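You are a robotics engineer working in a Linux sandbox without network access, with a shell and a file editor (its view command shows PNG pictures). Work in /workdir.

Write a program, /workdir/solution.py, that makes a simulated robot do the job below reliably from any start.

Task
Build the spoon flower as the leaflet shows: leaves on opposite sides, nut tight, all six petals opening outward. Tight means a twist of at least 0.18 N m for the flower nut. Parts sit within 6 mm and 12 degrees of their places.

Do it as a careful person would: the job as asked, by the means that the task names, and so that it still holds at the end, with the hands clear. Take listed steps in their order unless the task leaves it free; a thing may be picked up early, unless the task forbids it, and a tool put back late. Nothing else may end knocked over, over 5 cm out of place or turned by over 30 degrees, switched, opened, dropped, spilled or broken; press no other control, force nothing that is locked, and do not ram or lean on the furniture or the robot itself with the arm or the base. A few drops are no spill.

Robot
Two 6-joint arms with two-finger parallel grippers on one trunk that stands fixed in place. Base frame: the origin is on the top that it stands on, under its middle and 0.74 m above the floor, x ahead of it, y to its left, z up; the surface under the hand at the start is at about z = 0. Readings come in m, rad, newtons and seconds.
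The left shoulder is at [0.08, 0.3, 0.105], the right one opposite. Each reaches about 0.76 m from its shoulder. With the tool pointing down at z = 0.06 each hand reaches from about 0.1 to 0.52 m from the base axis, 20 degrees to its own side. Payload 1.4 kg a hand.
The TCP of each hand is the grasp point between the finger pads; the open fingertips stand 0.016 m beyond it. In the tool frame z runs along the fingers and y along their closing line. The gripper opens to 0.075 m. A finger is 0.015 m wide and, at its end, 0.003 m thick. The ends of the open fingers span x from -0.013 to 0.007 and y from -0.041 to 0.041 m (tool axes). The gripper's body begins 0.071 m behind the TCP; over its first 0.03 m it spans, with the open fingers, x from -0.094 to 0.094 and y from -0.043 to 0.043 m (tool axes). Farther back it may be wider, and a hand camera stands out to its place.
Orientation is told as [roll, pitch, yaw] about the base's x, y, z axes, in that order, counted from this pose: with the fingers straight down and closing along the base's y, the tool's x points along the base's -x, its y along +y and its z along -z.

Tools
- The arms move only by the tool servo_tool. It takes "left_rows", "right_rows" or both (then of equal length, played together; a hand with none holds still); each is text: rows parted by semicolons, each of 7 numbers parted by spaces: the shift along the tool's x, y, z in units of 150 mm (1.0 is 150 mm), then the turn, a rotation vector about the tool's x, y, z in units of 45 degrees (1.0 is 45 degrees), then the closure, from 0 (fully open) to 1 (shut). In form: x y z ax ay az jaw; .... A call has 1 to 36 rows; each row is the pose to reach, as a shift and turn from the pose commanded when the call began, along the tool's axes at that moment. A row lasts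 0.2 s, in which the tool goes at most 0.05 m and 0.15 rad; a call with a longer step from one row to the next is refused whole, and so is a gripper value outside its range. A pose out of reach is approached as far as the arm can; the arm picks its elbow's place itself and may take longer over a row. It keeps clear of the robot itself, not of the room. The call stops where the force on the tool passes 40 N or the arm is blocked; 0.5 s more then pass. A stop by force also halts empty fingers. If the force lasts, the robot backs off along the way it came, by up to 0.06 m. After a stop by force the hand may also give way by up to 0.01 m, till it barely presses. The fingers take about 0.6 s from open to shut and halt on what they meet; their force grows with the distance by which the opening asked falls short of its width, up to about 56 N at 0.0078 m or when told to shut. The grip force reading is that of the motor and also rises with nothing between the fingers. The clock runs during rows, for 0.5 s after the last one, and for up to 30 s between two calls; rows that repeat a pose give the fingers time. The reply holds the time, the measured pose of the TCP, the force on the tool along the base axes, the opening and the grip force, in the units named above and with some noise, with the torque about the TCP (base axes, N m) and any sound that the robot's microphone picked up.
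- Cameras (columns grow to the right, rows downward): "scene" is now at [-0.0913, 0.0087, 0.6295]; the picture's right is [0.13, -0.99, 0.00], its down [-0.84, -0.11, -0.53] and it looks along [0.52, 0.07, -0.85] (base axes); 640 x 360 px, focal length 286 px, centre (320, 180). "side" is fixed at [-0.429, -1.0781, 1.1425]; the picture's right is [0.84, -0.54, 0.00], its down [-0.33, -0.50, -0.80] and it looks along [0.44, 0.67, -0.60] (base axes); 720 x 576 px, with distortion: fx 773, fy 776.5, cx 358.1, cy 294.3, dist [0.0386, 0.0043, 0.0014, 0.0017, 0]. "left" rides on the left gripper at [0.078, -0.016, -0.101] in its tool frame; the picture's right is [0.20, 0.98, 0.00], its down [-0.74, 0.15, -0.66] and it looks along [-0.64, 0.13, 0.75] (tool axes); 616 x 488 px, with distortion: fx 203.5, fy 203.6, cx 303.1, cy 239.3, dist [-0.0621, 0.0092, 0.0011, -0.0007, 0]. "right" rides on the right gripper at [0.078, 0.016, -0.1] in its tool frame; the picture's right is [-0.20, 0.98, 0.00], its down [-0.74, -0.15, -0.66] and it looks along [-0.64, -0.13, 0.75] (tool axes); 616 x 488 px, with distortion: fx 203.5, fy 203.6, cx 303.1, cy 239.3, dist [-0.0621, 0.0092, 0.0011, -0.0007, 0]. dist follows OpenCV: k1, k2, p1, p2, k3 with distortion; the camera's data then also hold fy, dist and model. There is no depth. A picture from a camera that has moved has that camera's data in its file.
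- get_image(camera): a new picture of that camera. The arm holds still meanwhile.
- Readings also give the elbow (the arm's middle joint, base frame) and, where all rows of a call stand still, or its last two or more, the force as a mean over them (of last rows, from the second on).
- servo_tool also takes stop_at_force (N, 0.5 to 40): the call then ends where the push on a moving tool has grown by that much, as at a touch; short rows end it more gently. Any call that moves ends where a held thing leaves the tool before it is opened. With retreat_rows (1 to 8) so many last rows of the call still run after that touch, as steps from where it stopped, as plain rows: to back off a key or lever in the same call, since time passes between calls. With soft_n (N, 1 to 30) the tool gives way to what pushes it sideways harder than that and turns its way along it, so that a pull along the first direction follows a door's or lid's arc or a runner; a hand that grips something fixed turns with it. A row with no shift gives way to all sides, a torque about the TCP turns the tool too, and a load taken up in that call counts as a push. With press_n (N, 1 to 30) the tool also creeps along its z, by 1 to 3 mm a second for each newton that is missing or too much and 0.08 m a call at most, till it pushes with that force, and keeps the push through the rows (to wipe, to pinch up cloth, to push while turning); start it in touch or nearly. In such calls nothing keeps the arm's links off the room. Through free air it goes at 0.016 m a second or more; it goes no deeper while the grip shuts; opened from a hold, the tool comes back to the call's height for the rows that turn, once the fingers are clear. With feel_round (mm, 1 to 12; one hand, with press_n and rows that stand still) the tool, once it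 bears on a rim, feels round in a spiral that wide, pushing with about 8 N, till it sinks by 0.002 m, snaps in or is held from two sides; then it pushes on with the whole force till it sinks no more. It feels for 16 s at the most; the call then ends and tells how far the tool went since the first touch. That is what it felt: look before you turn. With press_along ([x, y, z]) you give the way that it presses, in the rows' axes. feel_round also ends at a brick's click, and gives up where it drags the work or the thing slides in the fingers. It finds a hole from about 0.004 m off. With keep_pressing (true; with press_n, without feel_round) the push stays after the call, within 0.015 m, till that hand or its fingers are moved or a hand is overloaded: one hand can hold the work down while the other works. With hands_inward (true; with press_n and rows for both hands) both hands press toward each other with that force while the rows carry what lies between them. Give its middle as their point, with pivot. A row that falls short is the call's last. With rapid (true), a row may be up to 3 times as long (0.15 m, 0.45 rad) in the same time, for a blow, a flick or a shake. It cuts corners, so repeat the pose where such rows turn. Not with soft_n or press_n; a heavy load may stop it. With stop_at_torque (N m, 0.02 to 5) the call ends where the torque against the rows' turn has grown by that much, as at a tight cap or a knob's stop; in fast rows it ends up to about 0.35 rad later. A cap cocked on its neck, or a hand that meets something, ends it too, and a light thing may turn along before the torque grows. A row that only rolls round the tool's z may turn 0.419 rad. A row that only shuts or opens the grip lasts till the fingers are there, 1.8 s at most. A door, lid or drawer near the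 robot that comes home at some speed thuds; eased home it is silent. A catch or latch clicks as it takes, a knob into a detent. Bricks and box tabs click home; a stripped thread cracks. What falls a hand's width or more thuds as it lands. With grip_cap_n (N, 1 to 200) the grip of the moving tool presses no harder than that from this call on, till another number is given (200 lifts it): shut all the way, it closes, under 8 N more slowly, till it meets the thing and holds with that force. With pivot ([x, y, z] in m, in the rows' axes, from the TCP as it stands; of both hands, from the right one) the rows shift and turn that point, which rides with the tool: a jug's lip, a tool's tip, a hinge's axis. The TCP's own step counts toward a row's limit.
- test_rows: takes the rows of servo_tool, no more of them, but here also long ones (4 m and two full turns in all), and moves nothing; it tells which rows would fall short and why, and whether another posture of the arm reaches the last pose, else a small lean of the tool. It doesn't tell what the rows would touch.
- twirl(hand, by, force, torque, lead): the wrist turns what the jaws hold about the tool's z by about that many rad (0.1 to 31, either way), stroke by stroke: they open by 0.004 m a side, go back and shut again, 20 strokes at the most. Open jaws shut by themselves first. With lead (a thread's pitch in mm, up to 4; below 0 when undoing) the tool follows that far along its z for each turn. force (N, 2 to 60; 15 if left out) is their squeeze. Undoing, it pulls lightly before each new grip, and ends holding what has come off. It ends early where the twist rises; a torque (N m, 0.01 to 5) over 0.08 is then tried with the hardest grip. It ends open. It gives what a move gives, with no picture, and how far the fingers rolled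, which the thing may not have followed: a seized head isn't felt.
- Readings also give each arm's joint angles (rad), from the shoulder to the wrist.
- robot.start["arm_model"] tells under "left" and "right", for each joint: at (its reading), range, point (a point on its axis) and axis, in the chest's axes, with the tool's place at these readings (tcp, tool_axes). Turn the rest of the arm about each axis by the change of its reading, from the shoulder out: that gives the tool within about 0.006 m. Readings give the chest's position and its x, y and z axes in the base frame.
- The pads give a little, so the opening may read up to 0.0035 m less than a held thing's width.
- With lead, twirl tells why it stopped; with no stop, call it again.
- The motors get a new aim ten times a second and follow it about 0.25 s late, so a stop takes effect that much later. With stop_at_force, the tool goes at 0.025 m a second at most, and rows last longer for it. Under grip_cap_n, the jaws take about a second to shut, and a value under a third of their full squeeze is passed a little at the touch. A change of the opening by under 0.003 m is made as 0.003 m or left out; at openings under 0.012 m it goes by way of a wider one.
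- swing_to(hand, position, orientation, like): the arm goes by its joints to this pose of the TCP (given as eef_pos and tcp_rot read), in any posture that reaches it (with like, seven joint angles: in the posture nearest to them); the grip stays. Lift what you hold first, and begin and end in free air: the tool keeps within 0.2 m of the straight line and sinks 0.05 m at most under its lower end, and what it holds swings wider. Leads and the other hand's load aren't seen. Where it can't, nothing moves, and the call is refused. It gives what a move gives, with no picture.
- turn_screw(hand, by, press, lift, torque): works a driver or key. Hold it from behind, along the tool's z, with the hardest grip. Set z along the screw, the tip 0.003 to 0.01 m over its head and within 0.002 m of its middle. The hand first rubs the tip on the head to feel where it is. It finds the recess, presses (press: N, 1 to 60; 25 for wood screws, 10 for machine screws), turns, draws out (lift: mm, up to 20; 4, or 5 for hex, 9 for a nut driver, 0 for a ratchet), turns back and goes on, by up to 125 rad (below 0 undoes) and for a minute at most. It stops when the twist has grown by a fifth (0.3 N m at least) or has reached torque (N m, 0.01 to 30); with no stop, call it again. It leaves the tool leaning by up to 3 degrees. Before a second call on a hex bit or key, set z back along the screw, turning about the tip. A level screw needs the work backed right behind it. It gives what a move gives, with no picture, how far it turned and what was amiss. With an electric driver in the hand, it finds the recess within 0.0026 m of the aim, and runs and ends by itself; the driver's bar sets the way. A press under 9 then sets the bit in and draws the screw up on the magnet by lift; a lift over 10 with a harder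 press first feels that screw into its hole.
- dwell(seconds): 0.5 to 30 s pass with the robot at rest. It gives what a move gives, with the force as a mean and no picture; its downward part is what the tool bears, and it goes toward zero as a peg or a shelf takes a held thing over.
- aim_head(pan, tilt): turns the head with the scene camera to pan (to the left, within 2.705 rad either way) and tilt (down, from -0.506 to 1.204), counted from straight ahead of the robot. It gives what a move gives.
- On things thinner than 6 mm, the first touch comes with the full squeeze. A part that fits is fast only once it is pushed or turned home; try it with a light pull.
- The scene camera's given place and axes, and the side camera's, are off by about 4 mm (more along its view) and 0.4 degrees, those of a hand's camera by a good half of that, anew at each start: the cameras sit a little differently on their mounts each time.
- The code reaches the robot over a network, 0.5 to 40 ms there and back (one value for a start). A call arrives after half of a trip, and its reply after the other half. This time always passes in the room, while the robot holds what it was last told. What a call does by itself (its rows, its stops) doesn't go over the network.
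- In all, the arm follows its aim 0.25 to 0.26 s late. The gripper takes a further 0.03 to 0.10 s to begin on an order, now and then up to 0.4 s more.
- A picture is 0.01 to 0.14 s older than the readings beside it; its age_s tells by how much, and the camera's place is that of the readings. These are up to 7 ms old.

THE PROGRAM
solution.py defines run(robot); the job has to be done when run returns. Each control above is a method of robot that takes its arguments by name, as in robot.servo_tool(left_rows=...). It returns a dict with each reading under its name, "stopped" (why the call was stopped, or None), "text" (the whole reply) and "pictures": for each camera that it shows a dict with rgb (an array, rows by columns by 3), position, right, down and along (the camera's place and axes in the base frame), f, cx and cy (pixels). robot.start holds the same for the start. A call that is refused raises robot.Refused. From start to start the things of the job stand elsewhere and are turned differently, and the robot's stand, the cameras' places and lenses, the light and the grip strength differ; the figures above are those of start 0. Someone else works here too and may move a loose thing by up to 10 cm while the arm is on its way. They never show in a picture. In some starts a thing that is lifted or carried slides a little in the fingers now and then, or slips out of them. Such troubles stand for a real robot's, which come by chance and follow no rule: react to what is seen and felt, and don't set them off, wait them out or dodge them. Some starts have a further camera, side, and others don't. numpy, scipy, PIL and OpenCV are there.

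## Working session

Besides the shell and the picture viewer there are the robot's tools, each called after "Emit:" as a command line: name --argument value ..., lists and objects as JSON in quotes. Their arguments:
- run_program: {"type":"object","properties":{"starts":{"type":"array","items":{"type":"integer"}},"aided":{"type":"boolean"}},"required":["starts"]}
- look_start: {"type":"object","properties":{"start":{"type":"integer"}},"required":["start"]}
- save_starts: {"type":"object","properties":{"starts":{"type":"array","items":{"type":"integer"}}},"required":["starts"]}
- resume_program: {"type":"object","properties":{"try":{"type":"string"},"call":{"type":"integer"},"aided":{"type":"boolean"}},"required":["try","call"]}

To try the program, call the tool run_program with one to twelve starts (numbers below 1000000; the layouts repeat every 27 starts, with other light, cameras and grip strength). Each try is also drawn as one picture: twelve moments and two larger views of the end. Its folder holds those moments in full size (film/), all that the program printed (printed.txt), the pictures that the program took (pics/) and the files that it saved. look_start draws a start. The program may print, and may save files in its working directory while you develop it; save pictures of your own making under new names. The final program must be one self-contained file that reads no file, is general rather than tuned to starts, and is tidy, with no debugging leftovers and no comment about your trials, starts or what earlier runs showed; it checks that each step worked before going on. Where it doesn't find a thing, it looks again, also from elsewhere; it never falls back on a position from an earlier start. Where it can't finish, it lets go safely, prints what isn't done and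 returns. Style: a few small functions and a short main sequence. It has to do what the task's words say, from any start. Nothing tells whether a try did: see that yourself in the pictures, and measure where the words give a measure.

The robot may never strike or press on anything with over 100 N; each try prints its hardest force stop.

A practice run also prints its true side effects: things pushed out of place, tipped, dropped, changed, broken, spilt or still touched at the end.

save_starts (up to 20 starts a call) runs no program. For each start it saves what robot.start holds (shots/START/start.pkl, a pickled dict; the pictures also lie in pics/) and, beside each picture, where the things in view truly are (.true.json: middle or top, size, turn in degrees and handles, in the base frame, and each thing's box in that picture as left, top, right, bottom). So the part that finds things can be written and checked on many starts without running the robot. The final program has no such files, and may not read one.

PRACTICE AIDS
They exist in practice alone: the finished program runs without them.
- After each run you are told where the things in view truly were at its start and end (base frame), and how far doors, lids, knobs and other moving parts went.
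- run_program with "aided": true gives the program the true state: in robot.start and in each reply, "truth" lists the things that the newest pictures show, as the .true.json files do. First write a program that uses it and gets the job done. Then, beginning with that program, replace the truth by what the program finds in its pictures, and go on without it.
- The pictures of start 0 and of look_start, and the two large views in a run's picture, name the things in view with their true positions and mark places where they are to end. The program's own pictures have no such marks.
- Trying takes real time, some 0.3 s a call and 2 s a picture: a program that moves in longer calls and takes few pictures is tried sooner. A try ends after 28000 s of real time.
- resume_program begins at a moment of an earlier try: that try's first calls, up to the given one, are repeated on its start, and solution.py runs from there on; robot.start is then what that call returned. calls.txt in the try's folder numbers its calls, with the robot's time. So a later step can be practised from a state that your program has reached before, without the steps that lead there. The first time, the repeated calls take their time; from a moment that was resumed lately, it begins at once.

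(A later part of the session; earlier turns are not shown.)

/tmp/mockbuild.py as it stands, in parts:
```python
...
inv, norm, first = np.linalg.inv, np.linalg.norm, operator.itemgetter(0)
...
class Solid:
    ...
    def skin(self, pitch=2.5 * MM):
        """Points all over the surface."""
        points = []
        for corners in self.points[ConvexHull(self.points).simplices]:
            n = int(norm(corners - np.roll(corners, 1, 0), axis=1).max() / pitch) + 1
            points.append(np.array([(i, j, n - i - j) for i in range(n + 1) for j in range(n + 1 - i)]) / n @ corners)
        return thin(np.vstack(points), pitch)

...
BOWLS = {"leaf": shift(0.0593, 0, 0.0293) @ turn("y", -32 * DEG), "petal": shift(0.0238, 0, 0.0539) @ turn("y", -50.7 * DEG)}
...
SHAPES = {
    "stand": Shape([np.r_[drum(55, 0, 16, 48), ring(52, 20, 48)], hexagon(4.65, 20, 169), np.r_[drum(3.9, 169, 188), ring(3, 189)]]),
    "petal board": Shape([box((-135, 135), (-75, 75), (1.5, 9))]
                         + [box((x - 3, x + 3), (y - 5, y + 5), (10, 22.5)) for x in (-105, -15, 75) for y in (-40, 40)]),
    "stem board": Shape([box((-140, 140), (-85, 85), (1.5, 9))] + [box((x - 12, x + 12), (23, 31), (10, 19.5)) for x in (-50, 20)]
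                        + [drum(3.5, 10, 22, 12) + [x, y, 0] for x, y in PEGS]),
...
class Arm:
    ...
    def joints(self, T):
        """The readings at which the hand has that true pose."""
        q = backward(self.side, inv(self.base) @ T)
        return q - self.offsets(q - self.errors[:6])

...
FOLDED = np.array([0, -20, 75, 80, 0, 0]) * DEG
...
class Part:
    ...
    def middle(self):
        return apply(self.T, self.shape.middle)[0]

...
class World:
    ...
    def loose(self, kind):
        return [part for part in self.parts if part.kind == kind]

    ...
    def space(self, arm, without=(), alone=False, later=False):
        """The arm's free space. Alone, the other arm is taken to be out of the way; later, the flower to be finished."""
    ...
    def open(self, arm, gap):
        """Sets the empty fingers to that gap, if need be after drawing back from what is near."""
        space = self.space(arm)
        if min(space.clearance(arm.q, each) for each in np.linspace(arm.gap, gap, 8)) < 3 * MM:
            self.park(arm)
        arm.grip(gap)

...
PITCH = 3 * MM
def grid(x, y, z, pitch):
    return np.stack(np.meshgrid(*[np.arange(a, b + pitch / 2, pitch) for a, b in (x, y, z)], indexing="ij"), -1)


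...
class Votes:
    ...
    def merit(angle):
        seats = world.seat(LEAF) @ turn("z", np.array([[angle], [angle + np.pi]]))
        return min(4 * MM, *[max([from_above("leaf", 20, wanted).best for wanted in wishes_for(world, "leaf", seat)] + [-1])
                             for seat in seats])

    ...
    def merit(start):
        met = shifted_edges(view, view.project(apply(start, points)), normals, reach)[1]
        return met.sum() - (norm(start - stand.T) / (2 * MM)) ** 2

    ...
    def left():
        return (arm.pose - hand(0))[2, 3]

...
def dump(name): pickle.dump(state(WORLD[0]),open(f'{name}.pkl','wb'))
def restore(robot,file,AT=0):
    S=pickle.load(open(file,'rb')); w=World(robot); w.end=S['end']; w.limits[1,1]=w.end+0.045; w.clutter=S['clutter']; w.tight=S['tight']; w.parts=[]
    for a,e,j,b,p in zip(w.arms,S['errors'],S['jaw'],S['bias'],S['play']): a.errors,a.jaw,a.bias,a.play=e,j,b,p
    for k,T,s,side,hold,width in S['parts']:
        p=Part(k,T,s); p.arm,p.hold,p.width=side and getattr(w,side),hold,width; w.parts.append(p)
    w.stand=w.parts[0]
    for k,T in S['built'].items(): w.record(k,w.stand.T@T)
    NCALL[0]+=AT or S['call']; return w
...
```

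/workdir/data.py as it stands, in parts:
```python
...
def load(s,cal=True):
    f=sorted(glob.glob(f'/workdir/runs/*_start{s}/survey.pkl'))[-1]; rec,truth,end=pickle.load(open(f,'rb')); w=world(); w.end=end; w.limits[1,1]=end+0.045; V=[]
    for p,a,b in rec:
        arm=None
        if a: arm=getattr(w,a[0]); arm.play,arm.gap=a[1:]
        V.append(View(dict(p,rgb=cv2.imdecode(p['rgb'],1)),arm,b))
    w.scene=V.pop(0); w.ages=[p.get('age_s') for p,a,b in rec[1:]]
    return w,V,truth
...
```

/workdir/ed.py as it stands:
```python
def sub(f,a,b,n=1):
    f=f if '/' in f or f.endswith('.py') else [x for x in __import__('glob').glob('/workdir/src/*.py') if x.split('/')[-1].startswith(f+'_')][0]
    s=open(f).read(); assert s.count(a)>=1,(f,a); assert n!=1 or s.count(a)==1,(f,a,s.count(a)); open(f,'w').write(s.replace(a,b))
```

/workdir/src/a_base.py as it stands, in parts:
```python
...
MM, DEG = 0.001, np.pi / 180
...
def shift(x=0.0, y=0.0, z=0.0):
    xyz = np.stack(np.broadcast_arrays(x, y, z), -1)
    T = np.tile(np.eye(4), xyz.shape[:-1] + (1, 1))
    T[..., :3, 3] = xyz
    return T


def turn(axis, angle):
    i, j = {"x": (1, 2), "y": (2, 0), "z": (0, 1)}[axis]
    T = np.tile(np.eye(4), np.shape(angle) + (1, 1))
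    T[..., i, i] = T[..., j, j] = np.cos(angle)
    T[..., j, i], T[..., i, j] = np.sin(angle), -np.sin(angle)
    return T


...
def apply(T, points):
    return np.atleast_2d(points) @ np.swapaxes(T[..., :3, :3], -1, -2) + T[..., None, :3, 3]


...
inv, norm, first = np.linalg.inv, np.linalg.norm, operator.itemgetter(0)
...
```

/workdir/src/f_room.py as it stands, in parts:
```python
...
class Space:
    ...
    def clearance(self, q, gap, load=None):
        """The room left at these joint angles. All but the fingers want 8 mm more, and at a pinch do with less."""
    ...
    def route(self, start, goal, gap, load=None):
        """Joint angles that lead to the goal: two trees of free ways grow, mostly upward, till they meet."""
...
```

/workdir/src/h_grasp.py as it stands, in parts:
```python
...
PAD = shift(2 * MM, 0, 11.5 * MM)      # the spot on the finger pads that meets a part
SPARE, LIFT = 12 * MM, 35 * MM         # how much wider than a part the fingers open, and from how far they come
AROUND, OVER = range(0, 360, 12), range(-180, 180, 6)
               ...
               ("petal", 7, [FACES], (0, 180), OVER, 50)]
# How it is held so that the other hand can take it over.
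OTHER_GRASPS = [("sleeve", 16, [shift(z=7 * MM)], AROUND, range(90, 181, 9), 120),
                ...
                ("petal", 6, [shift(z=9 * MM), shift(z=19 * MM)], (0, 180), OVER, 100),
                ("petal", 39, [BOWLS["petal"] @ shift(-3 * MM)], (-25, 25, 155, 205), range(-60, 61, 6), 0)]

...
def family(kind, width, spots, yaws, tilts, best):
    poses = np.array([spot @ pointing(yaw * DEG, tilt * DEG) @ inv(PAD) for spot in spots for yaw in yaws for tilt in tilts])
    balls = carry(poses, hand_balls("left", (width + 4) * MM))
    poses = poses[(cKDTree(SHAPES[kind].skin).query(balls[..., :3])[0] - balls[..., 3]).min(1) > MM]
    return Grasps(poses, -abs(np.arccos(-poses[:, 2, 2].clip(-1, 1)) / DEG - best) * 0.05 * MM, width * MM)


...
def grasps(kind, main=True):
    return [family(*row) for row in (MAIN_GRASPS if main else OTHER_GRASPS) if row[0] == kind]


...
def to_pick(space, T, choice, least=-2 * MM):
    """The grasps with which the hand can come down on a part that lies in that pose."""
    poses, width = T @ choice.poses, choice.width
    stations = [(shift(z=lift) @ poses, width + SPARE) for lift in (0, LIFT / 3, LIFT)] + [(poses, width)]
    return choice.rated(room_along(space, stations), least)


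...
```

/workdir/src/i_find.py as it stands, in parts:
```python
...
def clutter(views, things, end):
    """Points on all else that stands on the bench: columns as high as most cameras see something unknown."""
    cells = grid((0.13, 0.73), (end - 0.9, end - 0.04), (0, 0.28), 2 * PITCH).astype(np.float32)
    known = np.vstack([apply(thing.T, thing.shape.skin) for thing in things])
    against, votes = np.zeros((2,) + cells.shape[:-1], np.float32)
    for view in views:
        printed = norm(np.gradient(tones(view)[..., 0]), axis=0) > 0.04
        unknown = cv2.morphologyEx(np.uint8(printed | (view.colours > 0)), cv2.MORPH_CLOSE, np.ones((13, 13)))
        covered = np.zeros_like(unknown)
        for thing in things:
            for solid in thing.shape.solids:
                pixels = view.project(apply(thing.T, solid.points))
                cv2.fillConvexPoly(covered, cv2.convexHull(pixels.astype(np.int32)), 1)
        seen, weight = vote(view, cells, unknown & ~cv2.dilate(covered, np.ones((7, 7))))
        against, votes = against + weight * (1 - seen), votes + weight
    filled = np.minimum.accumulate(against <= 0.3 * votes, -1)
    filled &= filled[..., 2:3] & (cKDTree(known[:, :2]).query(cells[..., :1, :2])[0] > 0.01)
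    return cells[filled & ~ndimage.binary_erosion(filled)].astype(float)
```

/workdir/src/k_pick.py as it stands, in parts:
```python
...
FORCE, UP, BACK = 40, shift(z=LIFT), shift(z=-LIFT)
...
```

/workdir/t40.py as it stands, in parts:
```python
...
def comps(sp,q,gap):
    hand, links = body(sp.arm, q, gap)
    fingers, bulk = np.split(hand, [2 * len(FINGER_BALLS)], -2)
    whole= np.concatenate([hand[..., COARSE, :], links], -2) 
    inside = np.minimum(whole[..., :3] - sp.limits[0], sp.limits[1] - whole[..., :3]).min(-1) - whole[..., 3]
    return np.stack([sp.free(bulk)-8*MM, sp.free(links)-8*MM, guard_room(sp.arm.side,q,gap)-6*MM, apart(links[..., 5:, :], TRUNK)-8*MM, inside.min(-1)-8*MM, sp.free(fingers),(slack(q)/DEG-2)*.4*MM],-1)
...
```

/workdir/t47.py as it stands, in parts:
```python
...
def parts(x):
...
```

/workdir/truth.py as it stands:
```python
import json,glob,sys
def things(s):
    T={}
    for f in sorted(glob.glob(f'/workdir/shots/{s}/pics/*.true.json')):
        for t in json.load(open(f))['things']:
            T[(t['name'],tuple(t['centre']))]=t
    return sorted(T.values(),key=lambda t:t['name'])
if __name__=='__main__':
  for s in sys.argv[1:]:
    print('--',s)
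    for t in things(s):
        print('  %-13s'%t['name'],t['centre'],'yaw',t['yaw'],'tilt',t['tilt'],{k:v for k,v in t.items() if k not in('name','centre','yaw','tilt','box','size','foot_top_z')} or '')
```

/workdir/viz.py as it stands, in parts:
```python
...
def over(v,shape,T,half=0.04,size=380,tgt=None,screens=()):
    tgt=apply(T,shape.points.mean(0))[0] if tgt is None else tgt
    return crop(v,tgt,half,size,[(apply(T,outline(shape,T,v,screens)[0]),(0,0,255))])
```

```bash
cd /workdir && cat > e1.py <<'EOF'
from ed import *
sub('i','''    filled &= filled[..., 2:3] & (cKDTree(known[:, :2]).query(cells[..., :1, :2])[0] > 0.01)
''','''    filled &= filled[..., 2:3] & (cKDTree(known[:, :2]).query(cells[..., :1, :2])[0] > 0.01)
    leaflet = (cells[..., :1, :2] - things[0].T[:2, 3] > [0.1, -0.25]).all(-1)      # behind the stand, it leans back from its foot
    filled &= ~leaflet | (cells[..., 2] < 0.01 + 2.1 * 2 * PITCH * np.cumsum(filled[..., :1] & leaflet, 0))
''')
EOF
python3 e1.py; grep -n "def restore" -A14 data.py; cat core.py | head; grep -n "def restore" -A22 dev2.py
```

```text
60:def restore(file):
61-    """offline world from a full state dump"""
62-    S=pickle.load(open(file,'rb')) if isinstance(file,str) else file; w=world(); w.built={}; w.end=S['end']; w.limits[1,1]=w.end+0.045; w.tight=S['tight']; w.truth=S['truth']
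63-    if S['clutter'] is not None: w.clutter=S['clutter']
64-    for a,*x in zip(w.arms,S['errors'],S['jaw'],S['bias'],S['play'],S['q'],S['gap']): a.errors,a.jaw,a.bias,a.play,a.q,a.gap=x
65-    for k,T,s,side,hold,width in S['parts']:
66-        p=Part(k,T,s); p.arm,p.hold,p.width=side and getattr(w,side),hold,width; w.parts.append(p)
67-    if w.parts: w.stand=w.parts[0]
68-    for k,T in S['built'].items(): w.record(k,w.stand.T@T)
69-    return w
import glob
for _f in sorted(glob.glob('/workdir/src/*.py')): exec(compile(open(_f).read(),_f,'exec'))
np.set_printoptions(precision=2,suppress=True,linewidth=200)
_vinit=View.__init__
def _keep(s,p,*a): _vinit(s,p,*a); s.rgb=p['rgb']
View.__init__=_keep
50:def restore(robot,file,AT=0):
51-    S=pickle.load(open(file,'rb')); w=World(robot); w.end=S['end']; w.limits[1,1]=w.end+0.045; w.clutter=S['clutter']; w.tight=S['tight']; w.parts=[]
52-    for a,e,j,b,p in zip(w.arms,S['errors'],S['jaw'],S['bias'],S['play']): a.errors,a.jaw,a.bias,a.play=e,j,b,p
53-    for k,T,s,side,hold,width in S['parts']:
54-        p=Part(k,T,s); p.arm,p.hold,p.width=side and getattr(w,side),hold,width; w.parts.append(p)
55-    w.stand=w.parts[0]
56-    for k,T in S['built'].items(): w.record(k,w.stand.T@T)
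57-    NCALL[0]+=AT or S['call']; return w
58-def tr(kind,p):
59-    T=[t for t in TRUTH.values() if NAME.get(t['name'])==kind]; new=[t for t in T if t['n']>=len(REC)-1 and norm(p-t['centre'])<0.03]
60-    return min(new or T,key=lambda t:norm(p-t['centre']),default=dict(centre=[0,0,0],yaw=0,tilt=0))
61-def offset(w): return (apply(w.stand.T,[0,0,0.0945])[0]-tr('stand',w.stand.T[:3,3])['centre'])
62-def versus(kind,T):
63-    m=apply(T,SHAPES[kind].points); m=apply(T,SHAPES[kind].middle)[0]; t=tr(kind,m)
64-    return f"true-seen {(t['centre']-m+offset(WORLD[0]))/MM} yaw {t['yaw']}/{heading(T[:3,0])/DEG:.0f} tilt {t['tilt']}/{np.arccos(T[2,2].clip(-1,1))/DEG:.1f}"
65-def report(w):
66-    off=np.mean([(p.middle-tr(p.kind,p.middle)['centre'])*[1,1,0] for p in w.parts[:3]],0); out=[]
67-    for p in w.parts[3:]:
68-        t=tr(p.kind,p.middle); out.append(f"{p.kind[:2]}{p.score*100:.0f}/{norm(p.middle-off-t['centre'])/MM:.0f}/{np.arccos(p.T[2,2].clip(-1,1))/DEG-t['tilt']:.0f}")
69-    return f"stand {w.stand.T[:3,3]/MM} yaw {heading(w.stand.T[:3,0])/DEG:.0f} "+' '.join(out)
70-def fits(n=8):
71-    s=' '.join(f'{x*100:.0f}' for x in FITS[-n:]); FITS.clear(); return '['+s+']'
72-def tilt(T): return round(float(np.arccos(-T[2,2].clip(-1,1))/DEG))
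```

```bash
cd /workdir && export OMP_NUM_THREADS=1 && cat > recut.py <<'EOF'
from data import *
for f in glob.glob('runs/05[026]_start*/survey0.pkl'):
    S=pickle.load(open(f,'rb')); C=S.setdefault('clutter0',S['clutter']); end=S['end']
    cells=grid((0.13,0.73),(end-0.9,end-0.04),(0,0.28),2*PITCH); idx=np.round((C-cells[0,0,0])/(2*PITCH)).astype(int); ok=(idx>=0).all(1)&(idx<cells.shape[:3]).all(1)
    filled=np.zeros(cells.shape[:3],bool); filled[tuple(idx[ok].T)]=True; filled=np.maximum.accumulate(filled[...,::-1],-1)[...,::-1]
    leaflet=(cells[...,:1,:2]-S['parts'][0][1][:2,3]>[0.1,-0.25]).all(-1)
    filled=filled&(~leaflet|(cells[...,2]<0.01+2.1*2*PITCH*np.cumsum(filled[...,:1]&leaflet,0)))
    S['clutter']=cells[filled&~ndimage.binary_erosion(filled)].astype(float); pickle.dump(S,open(f,'wb')); print(f,ok.mean(),len(C),len(S['clutter']))
EOF
timeout 300 python3 recut.py | head -30; timeout 500 python3 t40.py 056_start55 056_start65
```

```text
runs/052_start49/survey0.pkl 1.0 26954 25012
runs/052_start28/survey0.pkl 1.0 26026 23733
runs/052_start29/survey0.pkl 1.0 26335 24264
runs/056_start78/survey0.pkl 1.0 30981 28827
runs/056_start59/survey0.pkl 1.0 32126 30383
runs/052_start35/survey0.pkl 1.0 26022 24025
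runs/056_start54/survey0.pkl 1.0 27296 25529
runs/056_start55/survey0.pkl 1.0 26125 24203
runs/052_start32/survey0.pkl 1.0 31549 29744
runs/052_start34/survey0.pkl 1.0 24515 22714
runs/052_start38/survey0.pkl 1.0 28209 26248
runs/050_start13/survey0.pkl 1.0 27266 25431
runs/052_start33/survey0.pkl 1.0 30374 28245
runs/050_start9/survey0.pkl 1.0 28061 26226
runs/050_start25/survey0.pkl 1.0 27590 25895
runs/056_start71/survey0.pkl 1.0 26718 25196
runs/056_start62/survey0.pkl 1.0 28018 26386
runs/052_start31/survey0.pkl 1.0 26652 24252
runs/056_start65/survey0.pkl 1.0 27373 25493
runs/056_start73/survey0.pkl 1.0 26655 24995
runs/056_start57/survey0.pkl 1.0 26937 24926
runs/052_start48/survey0.pkl 1.0 27017 25058
056_start55 [4. 4. 3. 2. 1. 4. 2. 3. 3. 4. 4. 4. 2. 4.]
056_start65 [  4.   4.   1.   4.  -7.   2. -inf   3.   1.   4.   3.   4.   2.   4.]
   petal [603. 650.   3.] None
    left 0.006 bulk links guard linkT inside fing slack [-16.  -2.  99.  99.  80. -16.  -8.] tilt 38 q [ 29.  76.  14.  77. -35. -79.]
    left 0.006 bulk links guard linkT inside fing slack [-16. -13.  99.  99.  82. -18.  -8.] tilt 44 q [ 29.  77.  14.  75. -41. -79.]
    left 0.039 bulk links guard linkT inside fing slack [-15.  61.  99.  99.  -5. -17.  -8.] tilt 36 q [ 45.  80.  14.  75.  37. -91.]
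    left 0.039 bulk links guard linkT inside fing slack [ -3.  78.  99.  99.  36. -18.  -8.] tilt 42 q [39. 76. 14. 75. 41. 82.]
```

```bash
cd /workdir && export OMP_NUM_THREADS=1 && cat > t50.py <<'EOF'
from t40 import *
w=restore('runs/056_start65/survey0.pkl'); p=w.parts[9]; print(p.middle,p.T); sp=w.space(w.left,[p],alone=True)
B=apply(inv(BOWLS['petal']),SHAPES['petal'].solids[2].skin())
for th in 25,35,45,55,60,65:
  for x0 in -3,0,3:
    ws=[]
    for s in 1,-1:
        Q=apply(turn('z',-s*th*DEG)@shift(-x0*MM),B); Q=Q[abs(Q[:,0])<7.5*MM]; ws.append((Q[:,1].min()/MM,Q[:,1].max()/MM))
    width=ws[0][1]-ws[0][0]
    F=family('petal',width,[BOWLS['petal']@shift(x0*MM)],(-th,th,180-th,180+th),range(-72,73,6),0); G=to_pick(sp,p.T,F,-0.01)
    print(th,x0,np.round(ws[0],1),round(width,1),len(F.poses),len(G.poses),round(G.best/MM,1), len(G.poses) and (round(np.arccos(-(p.T@G.poses[0])[2,2])/DEG),(w.left.joints(p.T@G.poses[0])/DEG).round()))
EOF
timeout 300 python3 t50.py; grep -n "def pointing" -A5 src/*.py; grep -n "^LOW\|^HIGH\|def slack" -A2 src/a_base.py
```

```text
[0.6  0.65 0.  ] [[ 0.26  0.93  0.24  0.59]
 [-0.41  0.34 -0.85  0.69]
 [-0.87  0.12  0.47  0.  ]
 [ 0.    0.    0.    1.  ]]
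25 -3 [-20.3  20.4] 40.7 91 0 -inf 0
25 0 [-19.3  21.5] 40.9 77 0 -inf 0
25 3 [-18.2  22.5] 40.7 20 0 -inf 0
35 -3 [-22.3  21.6] 43.9 86 0 -inf 0
35 0 [-20.7  22.9] 43.6 64 0 -inf 0
35 3 [-19.5  24.6] 44.0 8 0 -inf 0
45 -3 [-24.5  22.8] 47.2 52 0 -inf 0
45 0 [-22.5  24.9] 47.3 68 0 -inf 0
45 3 [-20.3  26.5] 46.9 1 0 -inf 0
55 -3 [-25.5  23.9] 49.4 27 0 -inf 0
55 0 [-24.8  26.4] 51.2 74 0 -inf 0
55 3 [-22.6  28.2] 50.9 0 0 -inf 0
60 -3 [-28.3  24.2] 52.4 20 0 -inf 0
60 0 [-25.9  26.8] 52.7 69 0 -inf 0
60 3 [-23.6  29.4] 53.0 0 0 -inf 0
65 -3 [-29.2  24.4] 53.6 0 0 -inf 0
65 0 [-26.9  27.2] 54.0 60 0 -inf 0
65 3 [-24.2  29.9] 54.1 0 0 -inf 0
src/a_base.py:81:def pointing(yaw, tilt):
src/a_base.py-82-    """A hand with level closing line whose fingers lean from straight down toward yaw."""
src/a_base.py-83-    return turn("z", yaw) @ turn("y", -np.asarray(tilt)) @ DOWN
src/a_base.py-84-
src/a_base.py-85-
src/a_base.py-86-# ---------------------------------------------------------------- kinematics
91:LOW = np.array([-2.5, -1.535, 0.55, -1.535, -1.42, -2.059])
92:HIGH = np.array([2.5, 2.059, 3.054, 1.535, 1.42, 2.059])
93-LINK_WEIGHED, LINK_MASSES = np.array([1, 2, 4, 5]), np.array([1.4, 1, 0.8, 0.8])
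94-LINK_CENTRES = np.array([(0, 0, 0.13, 1), (-0.03, 0, 0.12, 1), (0, 0, 0, 1), (0.015, 0, 0.08, 1)])
--
126:def slack(q):
127-    """How far the joints are from their limits, and the wrist from the first joint's axis."""
128-    lean, fore, pitch = np.moveaxis(np.cumsum(q[..., 1:4], -1), -1, 0)
```

```bash
cd /workdir && export OMP_NUM_THREADS=1 && cat >> t50.py <<'EOF'
for th,width in (45,47.3),(60,52.7):
    ch=family('petal',width,[BOWLS['petal']],(-th,th,180-th,180+th),range(-72,73,6),0)
    P=p.T@ch.poses; C=np.min([comps(sp,w.left.joints(shift(z=l)@P),ch.width+SPARE) for l in (0,LIFT/3,LIFT)],0)
    for i in np.argsort(-C.min(1))[:4]: print('bulk links guard linkT inside fing slack',(C[i]/MM).clip(-99,99).round(),'tilt',round(np.arccos(-P[i,2,2])/DEG),'side',round(np.arcsin(P[i,2,1])/DEG),'q',(w.left.joints(P[i])/DEG).round())
print(apply(p.T,p.shape.skin)[:,2].min(), (p.T@BOWLS['petal']).round(3), [t for t in w.truth if t['name']=='spoon petal' and t['centre'][0]>0.58][-1:])
EOF
timeout 300 python3 t50.py | tail -14; sed -n 86,145p src/a_base.py
```

```text
65 0 [-26.9  27.2] 54.0 60 0 -inf 0
65 3 [-24.2  29.9] 54.1 0 0 -inf 0
bulk links guard linkT inside fing slack [-4. 77. 99. 99. 44. -7. -8.] tilt 47 side 13 q [38. 77. 14. 56. 35. 57.]
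bulk links guard linkT inside fing slack [ -8.  32.  99.  99.  59. -10.  -8.] tilt 41 side 13 q [36. 76. 14. 60. 30. 57.]
bulk links guard linkT inside fing slack [-17.  79.  99.  99.  31.  -5.  -8.] tilt 52 side 13 q [39. 71. 28. 44. 41. 56.]
bulk links guard linkT inside fing slack [-18.  26.  99.  99.  75. -13.  -8.] tilt 35 side 13 q [35. 75. 14. 63. 24. 57.]
bulk links guard linkT inside fing slack [-16.  81.  99.  99.  68.  -6.  -7.] tilt 44 side 13 q [35. 66. 35. 39. 22. 42.]
bulk links guard linkT inside fing slack [-17.  -8.  99.  99.  88. -11.  -8.] tilt 36 side 6 q [ 28.  75.  14.  59. -16. -16.]
bulk links guard linkT inside fing slack [ -9.  -2.  99.  99.  89. -17.  -8.] tilt 30 side 6 q [ 29.  75.  14.  66. -14. -17.]
bulk links guard linkT inside fing slack [-19.  87.  99.  99.  66.  -6.   4.] tilt 50 side 13 q [36. 59. 50. 26. 27. 41.]
-0.0016364557154714496 [[ 0.35  0.93 -0.05  0.61]
 [-0.92  0.34 -0.22  0.64]
 [-0.19  0.12  0.97  0.01]
 [ 0.    0.    0.    1.  ]] [{'name': 'spoon petal', 'centre': [0.606, 0.649, 0.003], 'size': [0.044, 0.036, 0.077], 'yaw': -70.0, 'tilt': 58, 'foot_top_z': [-0.036, 0.042], 'n': 52}]
# ---------------------------------------------------------------- kinematics

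SHOULDER = {"left": np.array([0.06, 0.3, 0.105]), "right": np.array([0.06, -0.3, 0.105])}
LINKS = [shift(x=0.02), shift(z=0.264), shift(-0.06, 0, 0.245), shift(z=0.074), shift(), shift(0.044, 0, 0.1662)]
AXES = "zyyyxz"
LOW = np.array([-2.5, -1.535, 0.55, -1.535, -1.42, -2.059])
HIGH = np.array([2.5, 2.059, 3.054, 1.535, 1.42, 2.059])
LINK_WEIGHED, LINK_MASSES = np.array([1, 2, 4, 5]), np.array([1.4, 1, 0.8, 0.8])
LINK_CENTRES = np.array([(0, 0, 0.13, 1), (-0.03, 0, 0.12, 1), (0, 0, 0, 1), (0.015, 0, 0.08, 1)])


def frames(side, q):
    """The frames of the six joints and of the tool."""
    T, out = shift(*SHOULDER[side]), []
    for j in range(6):
        out.append(T @ turn(AXES[j], q[..., j]))
        T = out[-1] @ LINKS[j]
    return out + [T]


def forward(side, q):
    return frames(side, q)[-1]


def backward(side, T):
    """Joint angles for tool poses; out of reach they lie outside the limits."""
    wrist = (T @ inv(LINKS[5]))[..., :3, 3] - SHOULDER[side]
    base = heading(wrist)
    M = turn("z", -base) @ T
    pitch = wrap(np.arctan2(M[..., 0, 2], M[..., 2, 2]) - 2) + 2
    r = np.hypot(wrist[..., 0], wrist[..., 1]) - 0.02 - 0.074 * np.sin(pitch)
    z = wrist[..., 2] - 0.074 * np.cos(pitch)
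    upper, fore = 0.264, np.hypot(0.245, 0.06)
    bend = np.arccos(np.clip((r * r + z * z - upper ** 2 - fore ** 2) / (2 * upper * fore), -1, 1))
    lean = np.arctan2(r, z) - np.arctan2(fore * np.sin(bend), upper + fore * np.cos(bend))
    elbow = bend + np.arctan2(0.06, 0.245)
    return np.stack([base, lean, elbow, pitch - lean - elbow, -np.arcsin(np.clip(M[..., 1, 2], -1, 1)),
                     np.arctan2(M[..., 1, 0], M[..., 1, 1])], -1)


def slack(q):
    """How far the joints are from their limits, and the wrist from the first joint's axis."""
    lean, fore, pitch = np.moveaxis(np.cumsum(q[..., 1:4], -1), -1, 0)
    radius = 0.02 + 0.264 * np.sin(lean) + 0.245 * np.sin(fore) - 0.06 * np.cos(fore) + 0.074 * np.sin(pitch)
    return np.minimum(np.minimum(q - LOW, HIGH - q).min(-1), 5 * (radius - 0.06))


def jacobian(side, q):
    """The twist of the hand for each joint."""
    return np.array([adjoint(F)[:, 3 + "xyz".index(axis)] for F, axis in zip(frames(side, q), AXES)]).T


def sag(side, q):
    """The pattern in which the joints give under the arm's weight."""
    F = np.stack(frames(side, q)[:6], -3)
    lever = (F[..., None, LINK_WEIGHED, :2, :] @ LINK_CENTRES[..., None])[..., 0] - F[..., None, :2, 3]
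    moment = (lever * (LINK_MASSES * (np.arange(6)[:, None] <= LINK_WEIGHED))[..., None]).sum(-2)
    axis = np.stack([F[..., j, :2, "xyz".index(AXES[j])] for j in range(6)], -2)
    torque = 9.81 * (axis[..., 1] * moment[..., 0] - axis[..., 0] * moment[..., 1])
    return torque * np.array([0, 0.05, 0.1, 0.25, 0.7, 0]) * DEG
```

```bash
cd /workdir && export OMP_NUM_THREADS=1 && cat > t50.py <<'EOF'
from t40 import *
w=restore('runs/056_start65/survey0.pkl'); p=w.parts[9]; sp=w.space(w.left,[p],alone=True)
def show(ch,name):
    P=p.T@ch.poses; C=np.min([comps(sp,w.left.joints(shift(z=l)@P),ch.width+SPARE) for l in (0,LIFT/3,LIFT)],0)
    for i in np.argsort(-C.min(1))[:2]: print(name,'bulk links guard linkT inside fing slack',(C[i]/MM).clip(-99,99).round(),'tilt',round(np.arccos(-P[i,2,2])/DEG),'side',round(np.arcsin(P[i,2,1])/DEG),'q',(w.left.joints(P[i])/DEG).round(),(ch.poses[i]@PAD)[:3,3]/MM)
for th in 20,30,40,50:
    show(family('petal',6,[shift(z=19*MM),shift(z=22*MM),shift(3*MM,0,28*MM)],(-th,th,180-th,180+th),OVER,0),th)
EOF
timeout 300 python3 t50.py | tail -14
```

```text
20 bulk links guard linkT inside fing slack [-5. 78. 99. 99.  4. -8. -8.] tilt 25 side -24 q [ 42.  76.  14.  68.  13. -79.] [ 0.  0. 22.]
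20 bulk links guard linkT inside fing slack [ -3.  78.  99.  99.   2. -10.  -8.] tilt 25 side -24 q [ 42.  76.  14.  68.  14. -79.] [ 0.  0. 19.]
30 bulk links guard linkT inside fing slack [ -6.  77.  99.  99. -13.   0.  -8.] tilt 34 side -33 q [ 43.  77.  14.  58.  15. -85.] [ 0.  0. 22.]
30 bulk links guard linkT inside fing slack [ -4.  76.  99.  99. -15.  -1.  -8.] tilt 34 side -33 q [ 43.  77.  14.  57.  15. -84.] [ 0.  0. 19.]
40 bulk links guard linkT inside fing slack [-3. 82. 99. 99. -7.  0.  6.] tilt 43 side -41 q [ 43.  59.  54.  25.  15. -91.] [ 0.  0. 22.]
40 bulk links guard linkT inside fing slack [-1. 80. 99. 99. -9. -1.  6.] tilt 43 side -41 q [ 43.  60.  54.  25.  16. -90.] [ 0.  0. 19.]
50 bulk links guard linkT inside fing slack [-1. 59. 99. 99.  5. -1.  8.] tilt 52 side -48 q [ 43.  54.  73.   3.  15. -97.] [ 0.  0. 22.]
50 bulk links guard linkT inside fing slack [ 1. 58. 99. 99.  2. -2.  8.] tilt 52 side -48 q [ 43.  54.  72.   3.  15. -97.] [ 0.  0. 19.]
```

```bash
cd /workdir && export OMP_NUM_THREADS=1 && cat > e1.py <<'EOF'
from ed import *
sub('h','''(-25, 25, 155, 205), range(-60, 61, 6), 0)]''','''(-25, 25, 155, 205), range(-60, 61, 6), 0),
                ("petal", 5.5, [shift(z=21 * MM)], (-48, -38, 38, 48, 132, 142, 218, 228), OVER, -40)]''')
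sub('h','''# How it is held so that the other hand can take it over.''','''# How it is held so that the other hand can take it over; the further ways serve only to shift it on the bench.''')
EOF
python3 e1.py; timeout 200 python3 t40.py 056_start65; for r in 056_start59 056_start78; do grep -B3 -A1 FAILED /tmp/m/$r/log.txt | cut -c1-220; tail -12 /tmp/m/$r/out.txt | cut -c1-200; done; ls /tmp/m/056_start59
```

```text
056_start65 [  4.   4.   1.   4.  -7.   2. -12.   3.   1.   4.   3.   4.   2.   4.]
   petal [603. 650.   3.] -12
    left 0.006 bulk links guard linkT inside fing slack [-16.  -2.  99.  99.  80. -16.  -8.] tilt 38 q [ 29.  76.  14.  77. -35. -79.]
    left 0.006 bulk links guard linkT inside fing slack [-16. -13.  99.  99.  82. -18.  -8.] tilt 44 q [ 29.  77.  14.  75. -41. -79.]
    left 0.039 bulk links guard linkT inside fing slack [-15.  61.  99.  99.  -5. -17.  -8.] tilt 36 q [ 45.  80.  14.  75.  37. -91.]
    left 0.039 bulk links guard linkT inside fing slack [ -3.  78.  99.  99.  36. -18.  -8.] tilt 42 q [39. 76. 14. 75. 41. 82.]
    left 0.0055 bulk links guard linkT inside fing slack [-1. 64. 99. 99.  2. -1.  8.] tilt 50 q [ 43.  55.  70.   7.  15. -96.]
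    left 0.0055 bulk links guard linkT inside fing slack [-2. 56. 99. 99. -9. -1.  9.] tilt 52 q [ 45.  57.  67.   7.  22. -95.]
   10 c97 v14   mounted 3
   10 c97 v14 MOUNT 1 leaf
   10 c97 v14   take left leaf [  28.82 -142.17   12.08] tilt 12 rel 25 merit 9.5
   10 c102 v14 FAILED in take no free way for the left arm ['take', 'move', 'follow', 'route'] [] []
Trouble: no free way for the left arm.
second survey
calls 90 sim 243.9000000000001 real 10.563086032867432
MB 195
   12 c102 v14   mounted 4
   12 c102 v14 MOUNT 1 leaf
   13 c102 v14   take left leaf [ 107.56 -133.36   11.55] tilt 20 rel 35 merit 8.8
   13 c107 v14 FAILED in take no free way for the left arm ['take', 'move', 'follow', 'route'] [] []
Trouble: no free way for the left arm.
second survey
calls 95 sim 247.8000000000001 real 13.529694318771362
MB 195
enter0.pkl
log.txt
mount0.pkl
mount1.pkl
out.txt
prof
view0.pkl
view1.pkl
view10.pkl
view11.pkl
view12.pkl
view13.pkl
view2.pkl
view3.pkl
view4.pkl
view5.pkl
view6.pkl
view7.pkl
view8.pkl
view9.pkl
```

```bash
cd /workdir && export OMP_NUM_THREADS=1 && cat > t51.py <<'EOF'
from t40 import *
for r,pos in ('056_start59',(28.8,-142)),('056_start78',(107,-133)):
    w=restore(f'/tmp/m/{r}/mount1.pkl'); p=min(w.loose('leaf'),key=lambda p:norm(p.middle[:2]/MM-pos))
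    ch=to_pick(w.space(w.left,[p],alone=True),p.T,grasps('leaf')[0],MM); q=w.left.joints(UP@p.T@ch.poses[0]); print(r,len(ch.poses),q/DEG,w.right.q/DEG)
    for a in 25,45,60,90,120:
      for f in FOLDED,np.array([0,-50,90,80,0,0])*DEG:
        w.right.q=f+[-a*DEG,0,0,0,0,0]; print(a,round(w.space(w.left).clearance(q,0.03)/MM),round(w.space(w.right).clearance(w.right.q,0.075)/MM),end=' | ')
    print(w.space(w.left,alone=True).clearance(q,0.03)/MM)
EOF
timeout 300 python3 t51.py
```

```text
056_start59 19 [-90.9   16.5  101.61  34.05  16.28   9.04] [ 59.27  10.7  111.48  45.2  -14.33 -84.4 ]
25 17 42 | 25 17 -1000 | 45 15 40 | 45 17 -1000 | 60 6 87 | 60 17 -1000 | 90 5 87 | 90 17 -1000 | 120 9 87 | 120 17 -1000 | 16.720493376255035
056_start78 17 [-96.95  31.53  80.92  68.09 -38.26 -73.92] [63.36 54.57 45.32 72.14 44.9  63.28]
25 -13 87 | 25 21 -1000 | 45 -23 87 | 45 21 -1000 | 60 -19 87 | 60 21 -1000 | 90 -12 87 | 90 21 -1000 | 120 3 87 | 120 21 -1000 | 21.132205992937088
```

```bash
cd /workdir && export OMP_NUM_THREADS=1 && cat > t51.py <<'EOF'
from t40 import *
for r,pos in ('056_start59',(28.8,-142)),:
    w=restore(f'/tmp/m/{r}/mount1.pkl'); p=min(w.loose('leaf'),key=lambda p:norm(p.middle[:2]/MM-pos))
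    ch=to_pick(w.space(w.left,[p],alone=True),p.T,grasps('leaf')[0],MM); w.right.q=FOLDED-[25*DEG,0,0,0,0,0]; sp=w.space(w.left)
    for k in range(3):
      print(ch.merit[k]/MM)
      for z in 0,0.035,0.07,0.1,0.15,0.2,0.25,0.3:
        q=w.left.joints(shift(z=z)@p.T@ch.poses[k]); print(z,(q/DEG).round(),(comps(sp,q,0.03)/MM).round(),round(sp.clearance(q,0.03)/MM))
      try: t=time.time(); print(len(sp.route(w.left.q,w.left.joints(UP@p.T@ch.poses[k]),0.03)),time.time()-t)
      except Blocked: print('blocked')
EOF
timeout 300 python3 t51.py
```

```text
2.557942777872086
0 [-91.  19. 107.  26.  16.   9.] [ 57. 112.   3.  37.  87.   3.  20.] 3
0.035 [-91.  17. 102.  34.  16.   9.] [ 92. 112.  17.  46.  84.  24.  20.] 17
0.07 [-91.  15.  95.  42.  16.   9.] [127. 113.  27.  55.  83.  73.  18.] 16
0.1 [-91.  15.  89.  48.  16.   9.] [157. 113.  36.  62.  82. 103.  15.] 6
0.15 [-91.  16.  76.  60.  16.   9.] [207. 113.  41.  76.  83. 153.  10.] 2
0.2 [-91.  20.  59.  74.  16.   9.] [257. 111.  50.  90.  87. 203.   5.] 2
0.25 [-91.  35.  21.  97.  16.   9.] [307. 106.  41. 104.  99. 253.  -5.] -1000
0.3 [-90.  35.  14. 104.  16.   9.] [325. 107.  24. 103.  96. 271.  -8.] -1000
2 0.017095327377319336
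2.5021766967566466
0 [-91.  23. 100.  34.  15.  10.] [ 69. 110.   7.  46.  91.   3.  20.] 3
0.035 [-91.  21.  95.  42.  15.  10.] [104. 111.  17.  53.  89.  24.  18.] 17
0.07 [-91.  20.  88.  49.  15.  10.] [139. 111.  28.  61.  87.  73.  15.] 2
0.1 [-91.  20.  81.  56.  15.  10.] [169. 111.  37.  68.  87. 103.  12.] -7
0.15 [-91.  21.  67.  68.  15.  10.] [219. 111.  45.  82.  89. 153.   7.] -12
0.2 [-91.  27.  46.  84.  15.  10.] [269. 109.  54.  94.  94. 203.   1.] -5
0.25 [-91.  40.  14. 104.  15.  10.] [306. 105.  23.  96. 101. 241.  -8.] -1000
0.3 [-91.  36.  14. 107.  15.  10.] [324. 107.  17.  98.  98. 258.  -9.] -1000
2 0.01875448226928711
2.408695493009305
0 [-101.   34.   81.   58.  -19.  -49.] [ 73. 104.  20.   8. 100.   3.  11.] -1
0.035 [-100.   33.   75.   66.  -19.  -49.] [108. 105.  13.  15.  99.  24.   8.] -13
0.07 [-100.   33.   67.   73.  -19.  -49.] [143. 105.   6.  22.  99.  73.   5.] -21
0.1 [-100.   34.   58.   81.  -19.  -49.] [173. 105.   1.  26. 100. 103.   2.] -38
0.15 [-100.   41.   35.   97.  -19.  -49.] [223.  33.  -7.  35. 104. 153.  -5.] -1000
0.2 [-100.   47.   14.  113.  -19.  -49.] [257.  32. -23.  40. 105. 188. -11.] -1000
0.25 [-100.   43.   14.  116.  -19.  -49.] [281. 103. -33.  44. 102. 211. -12.] -1000
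0.3 [-100.   40.   14.  119.  -19.  -49.] [301. 105. -19.  40.  99. 231. -13.] -1000
blocked
```

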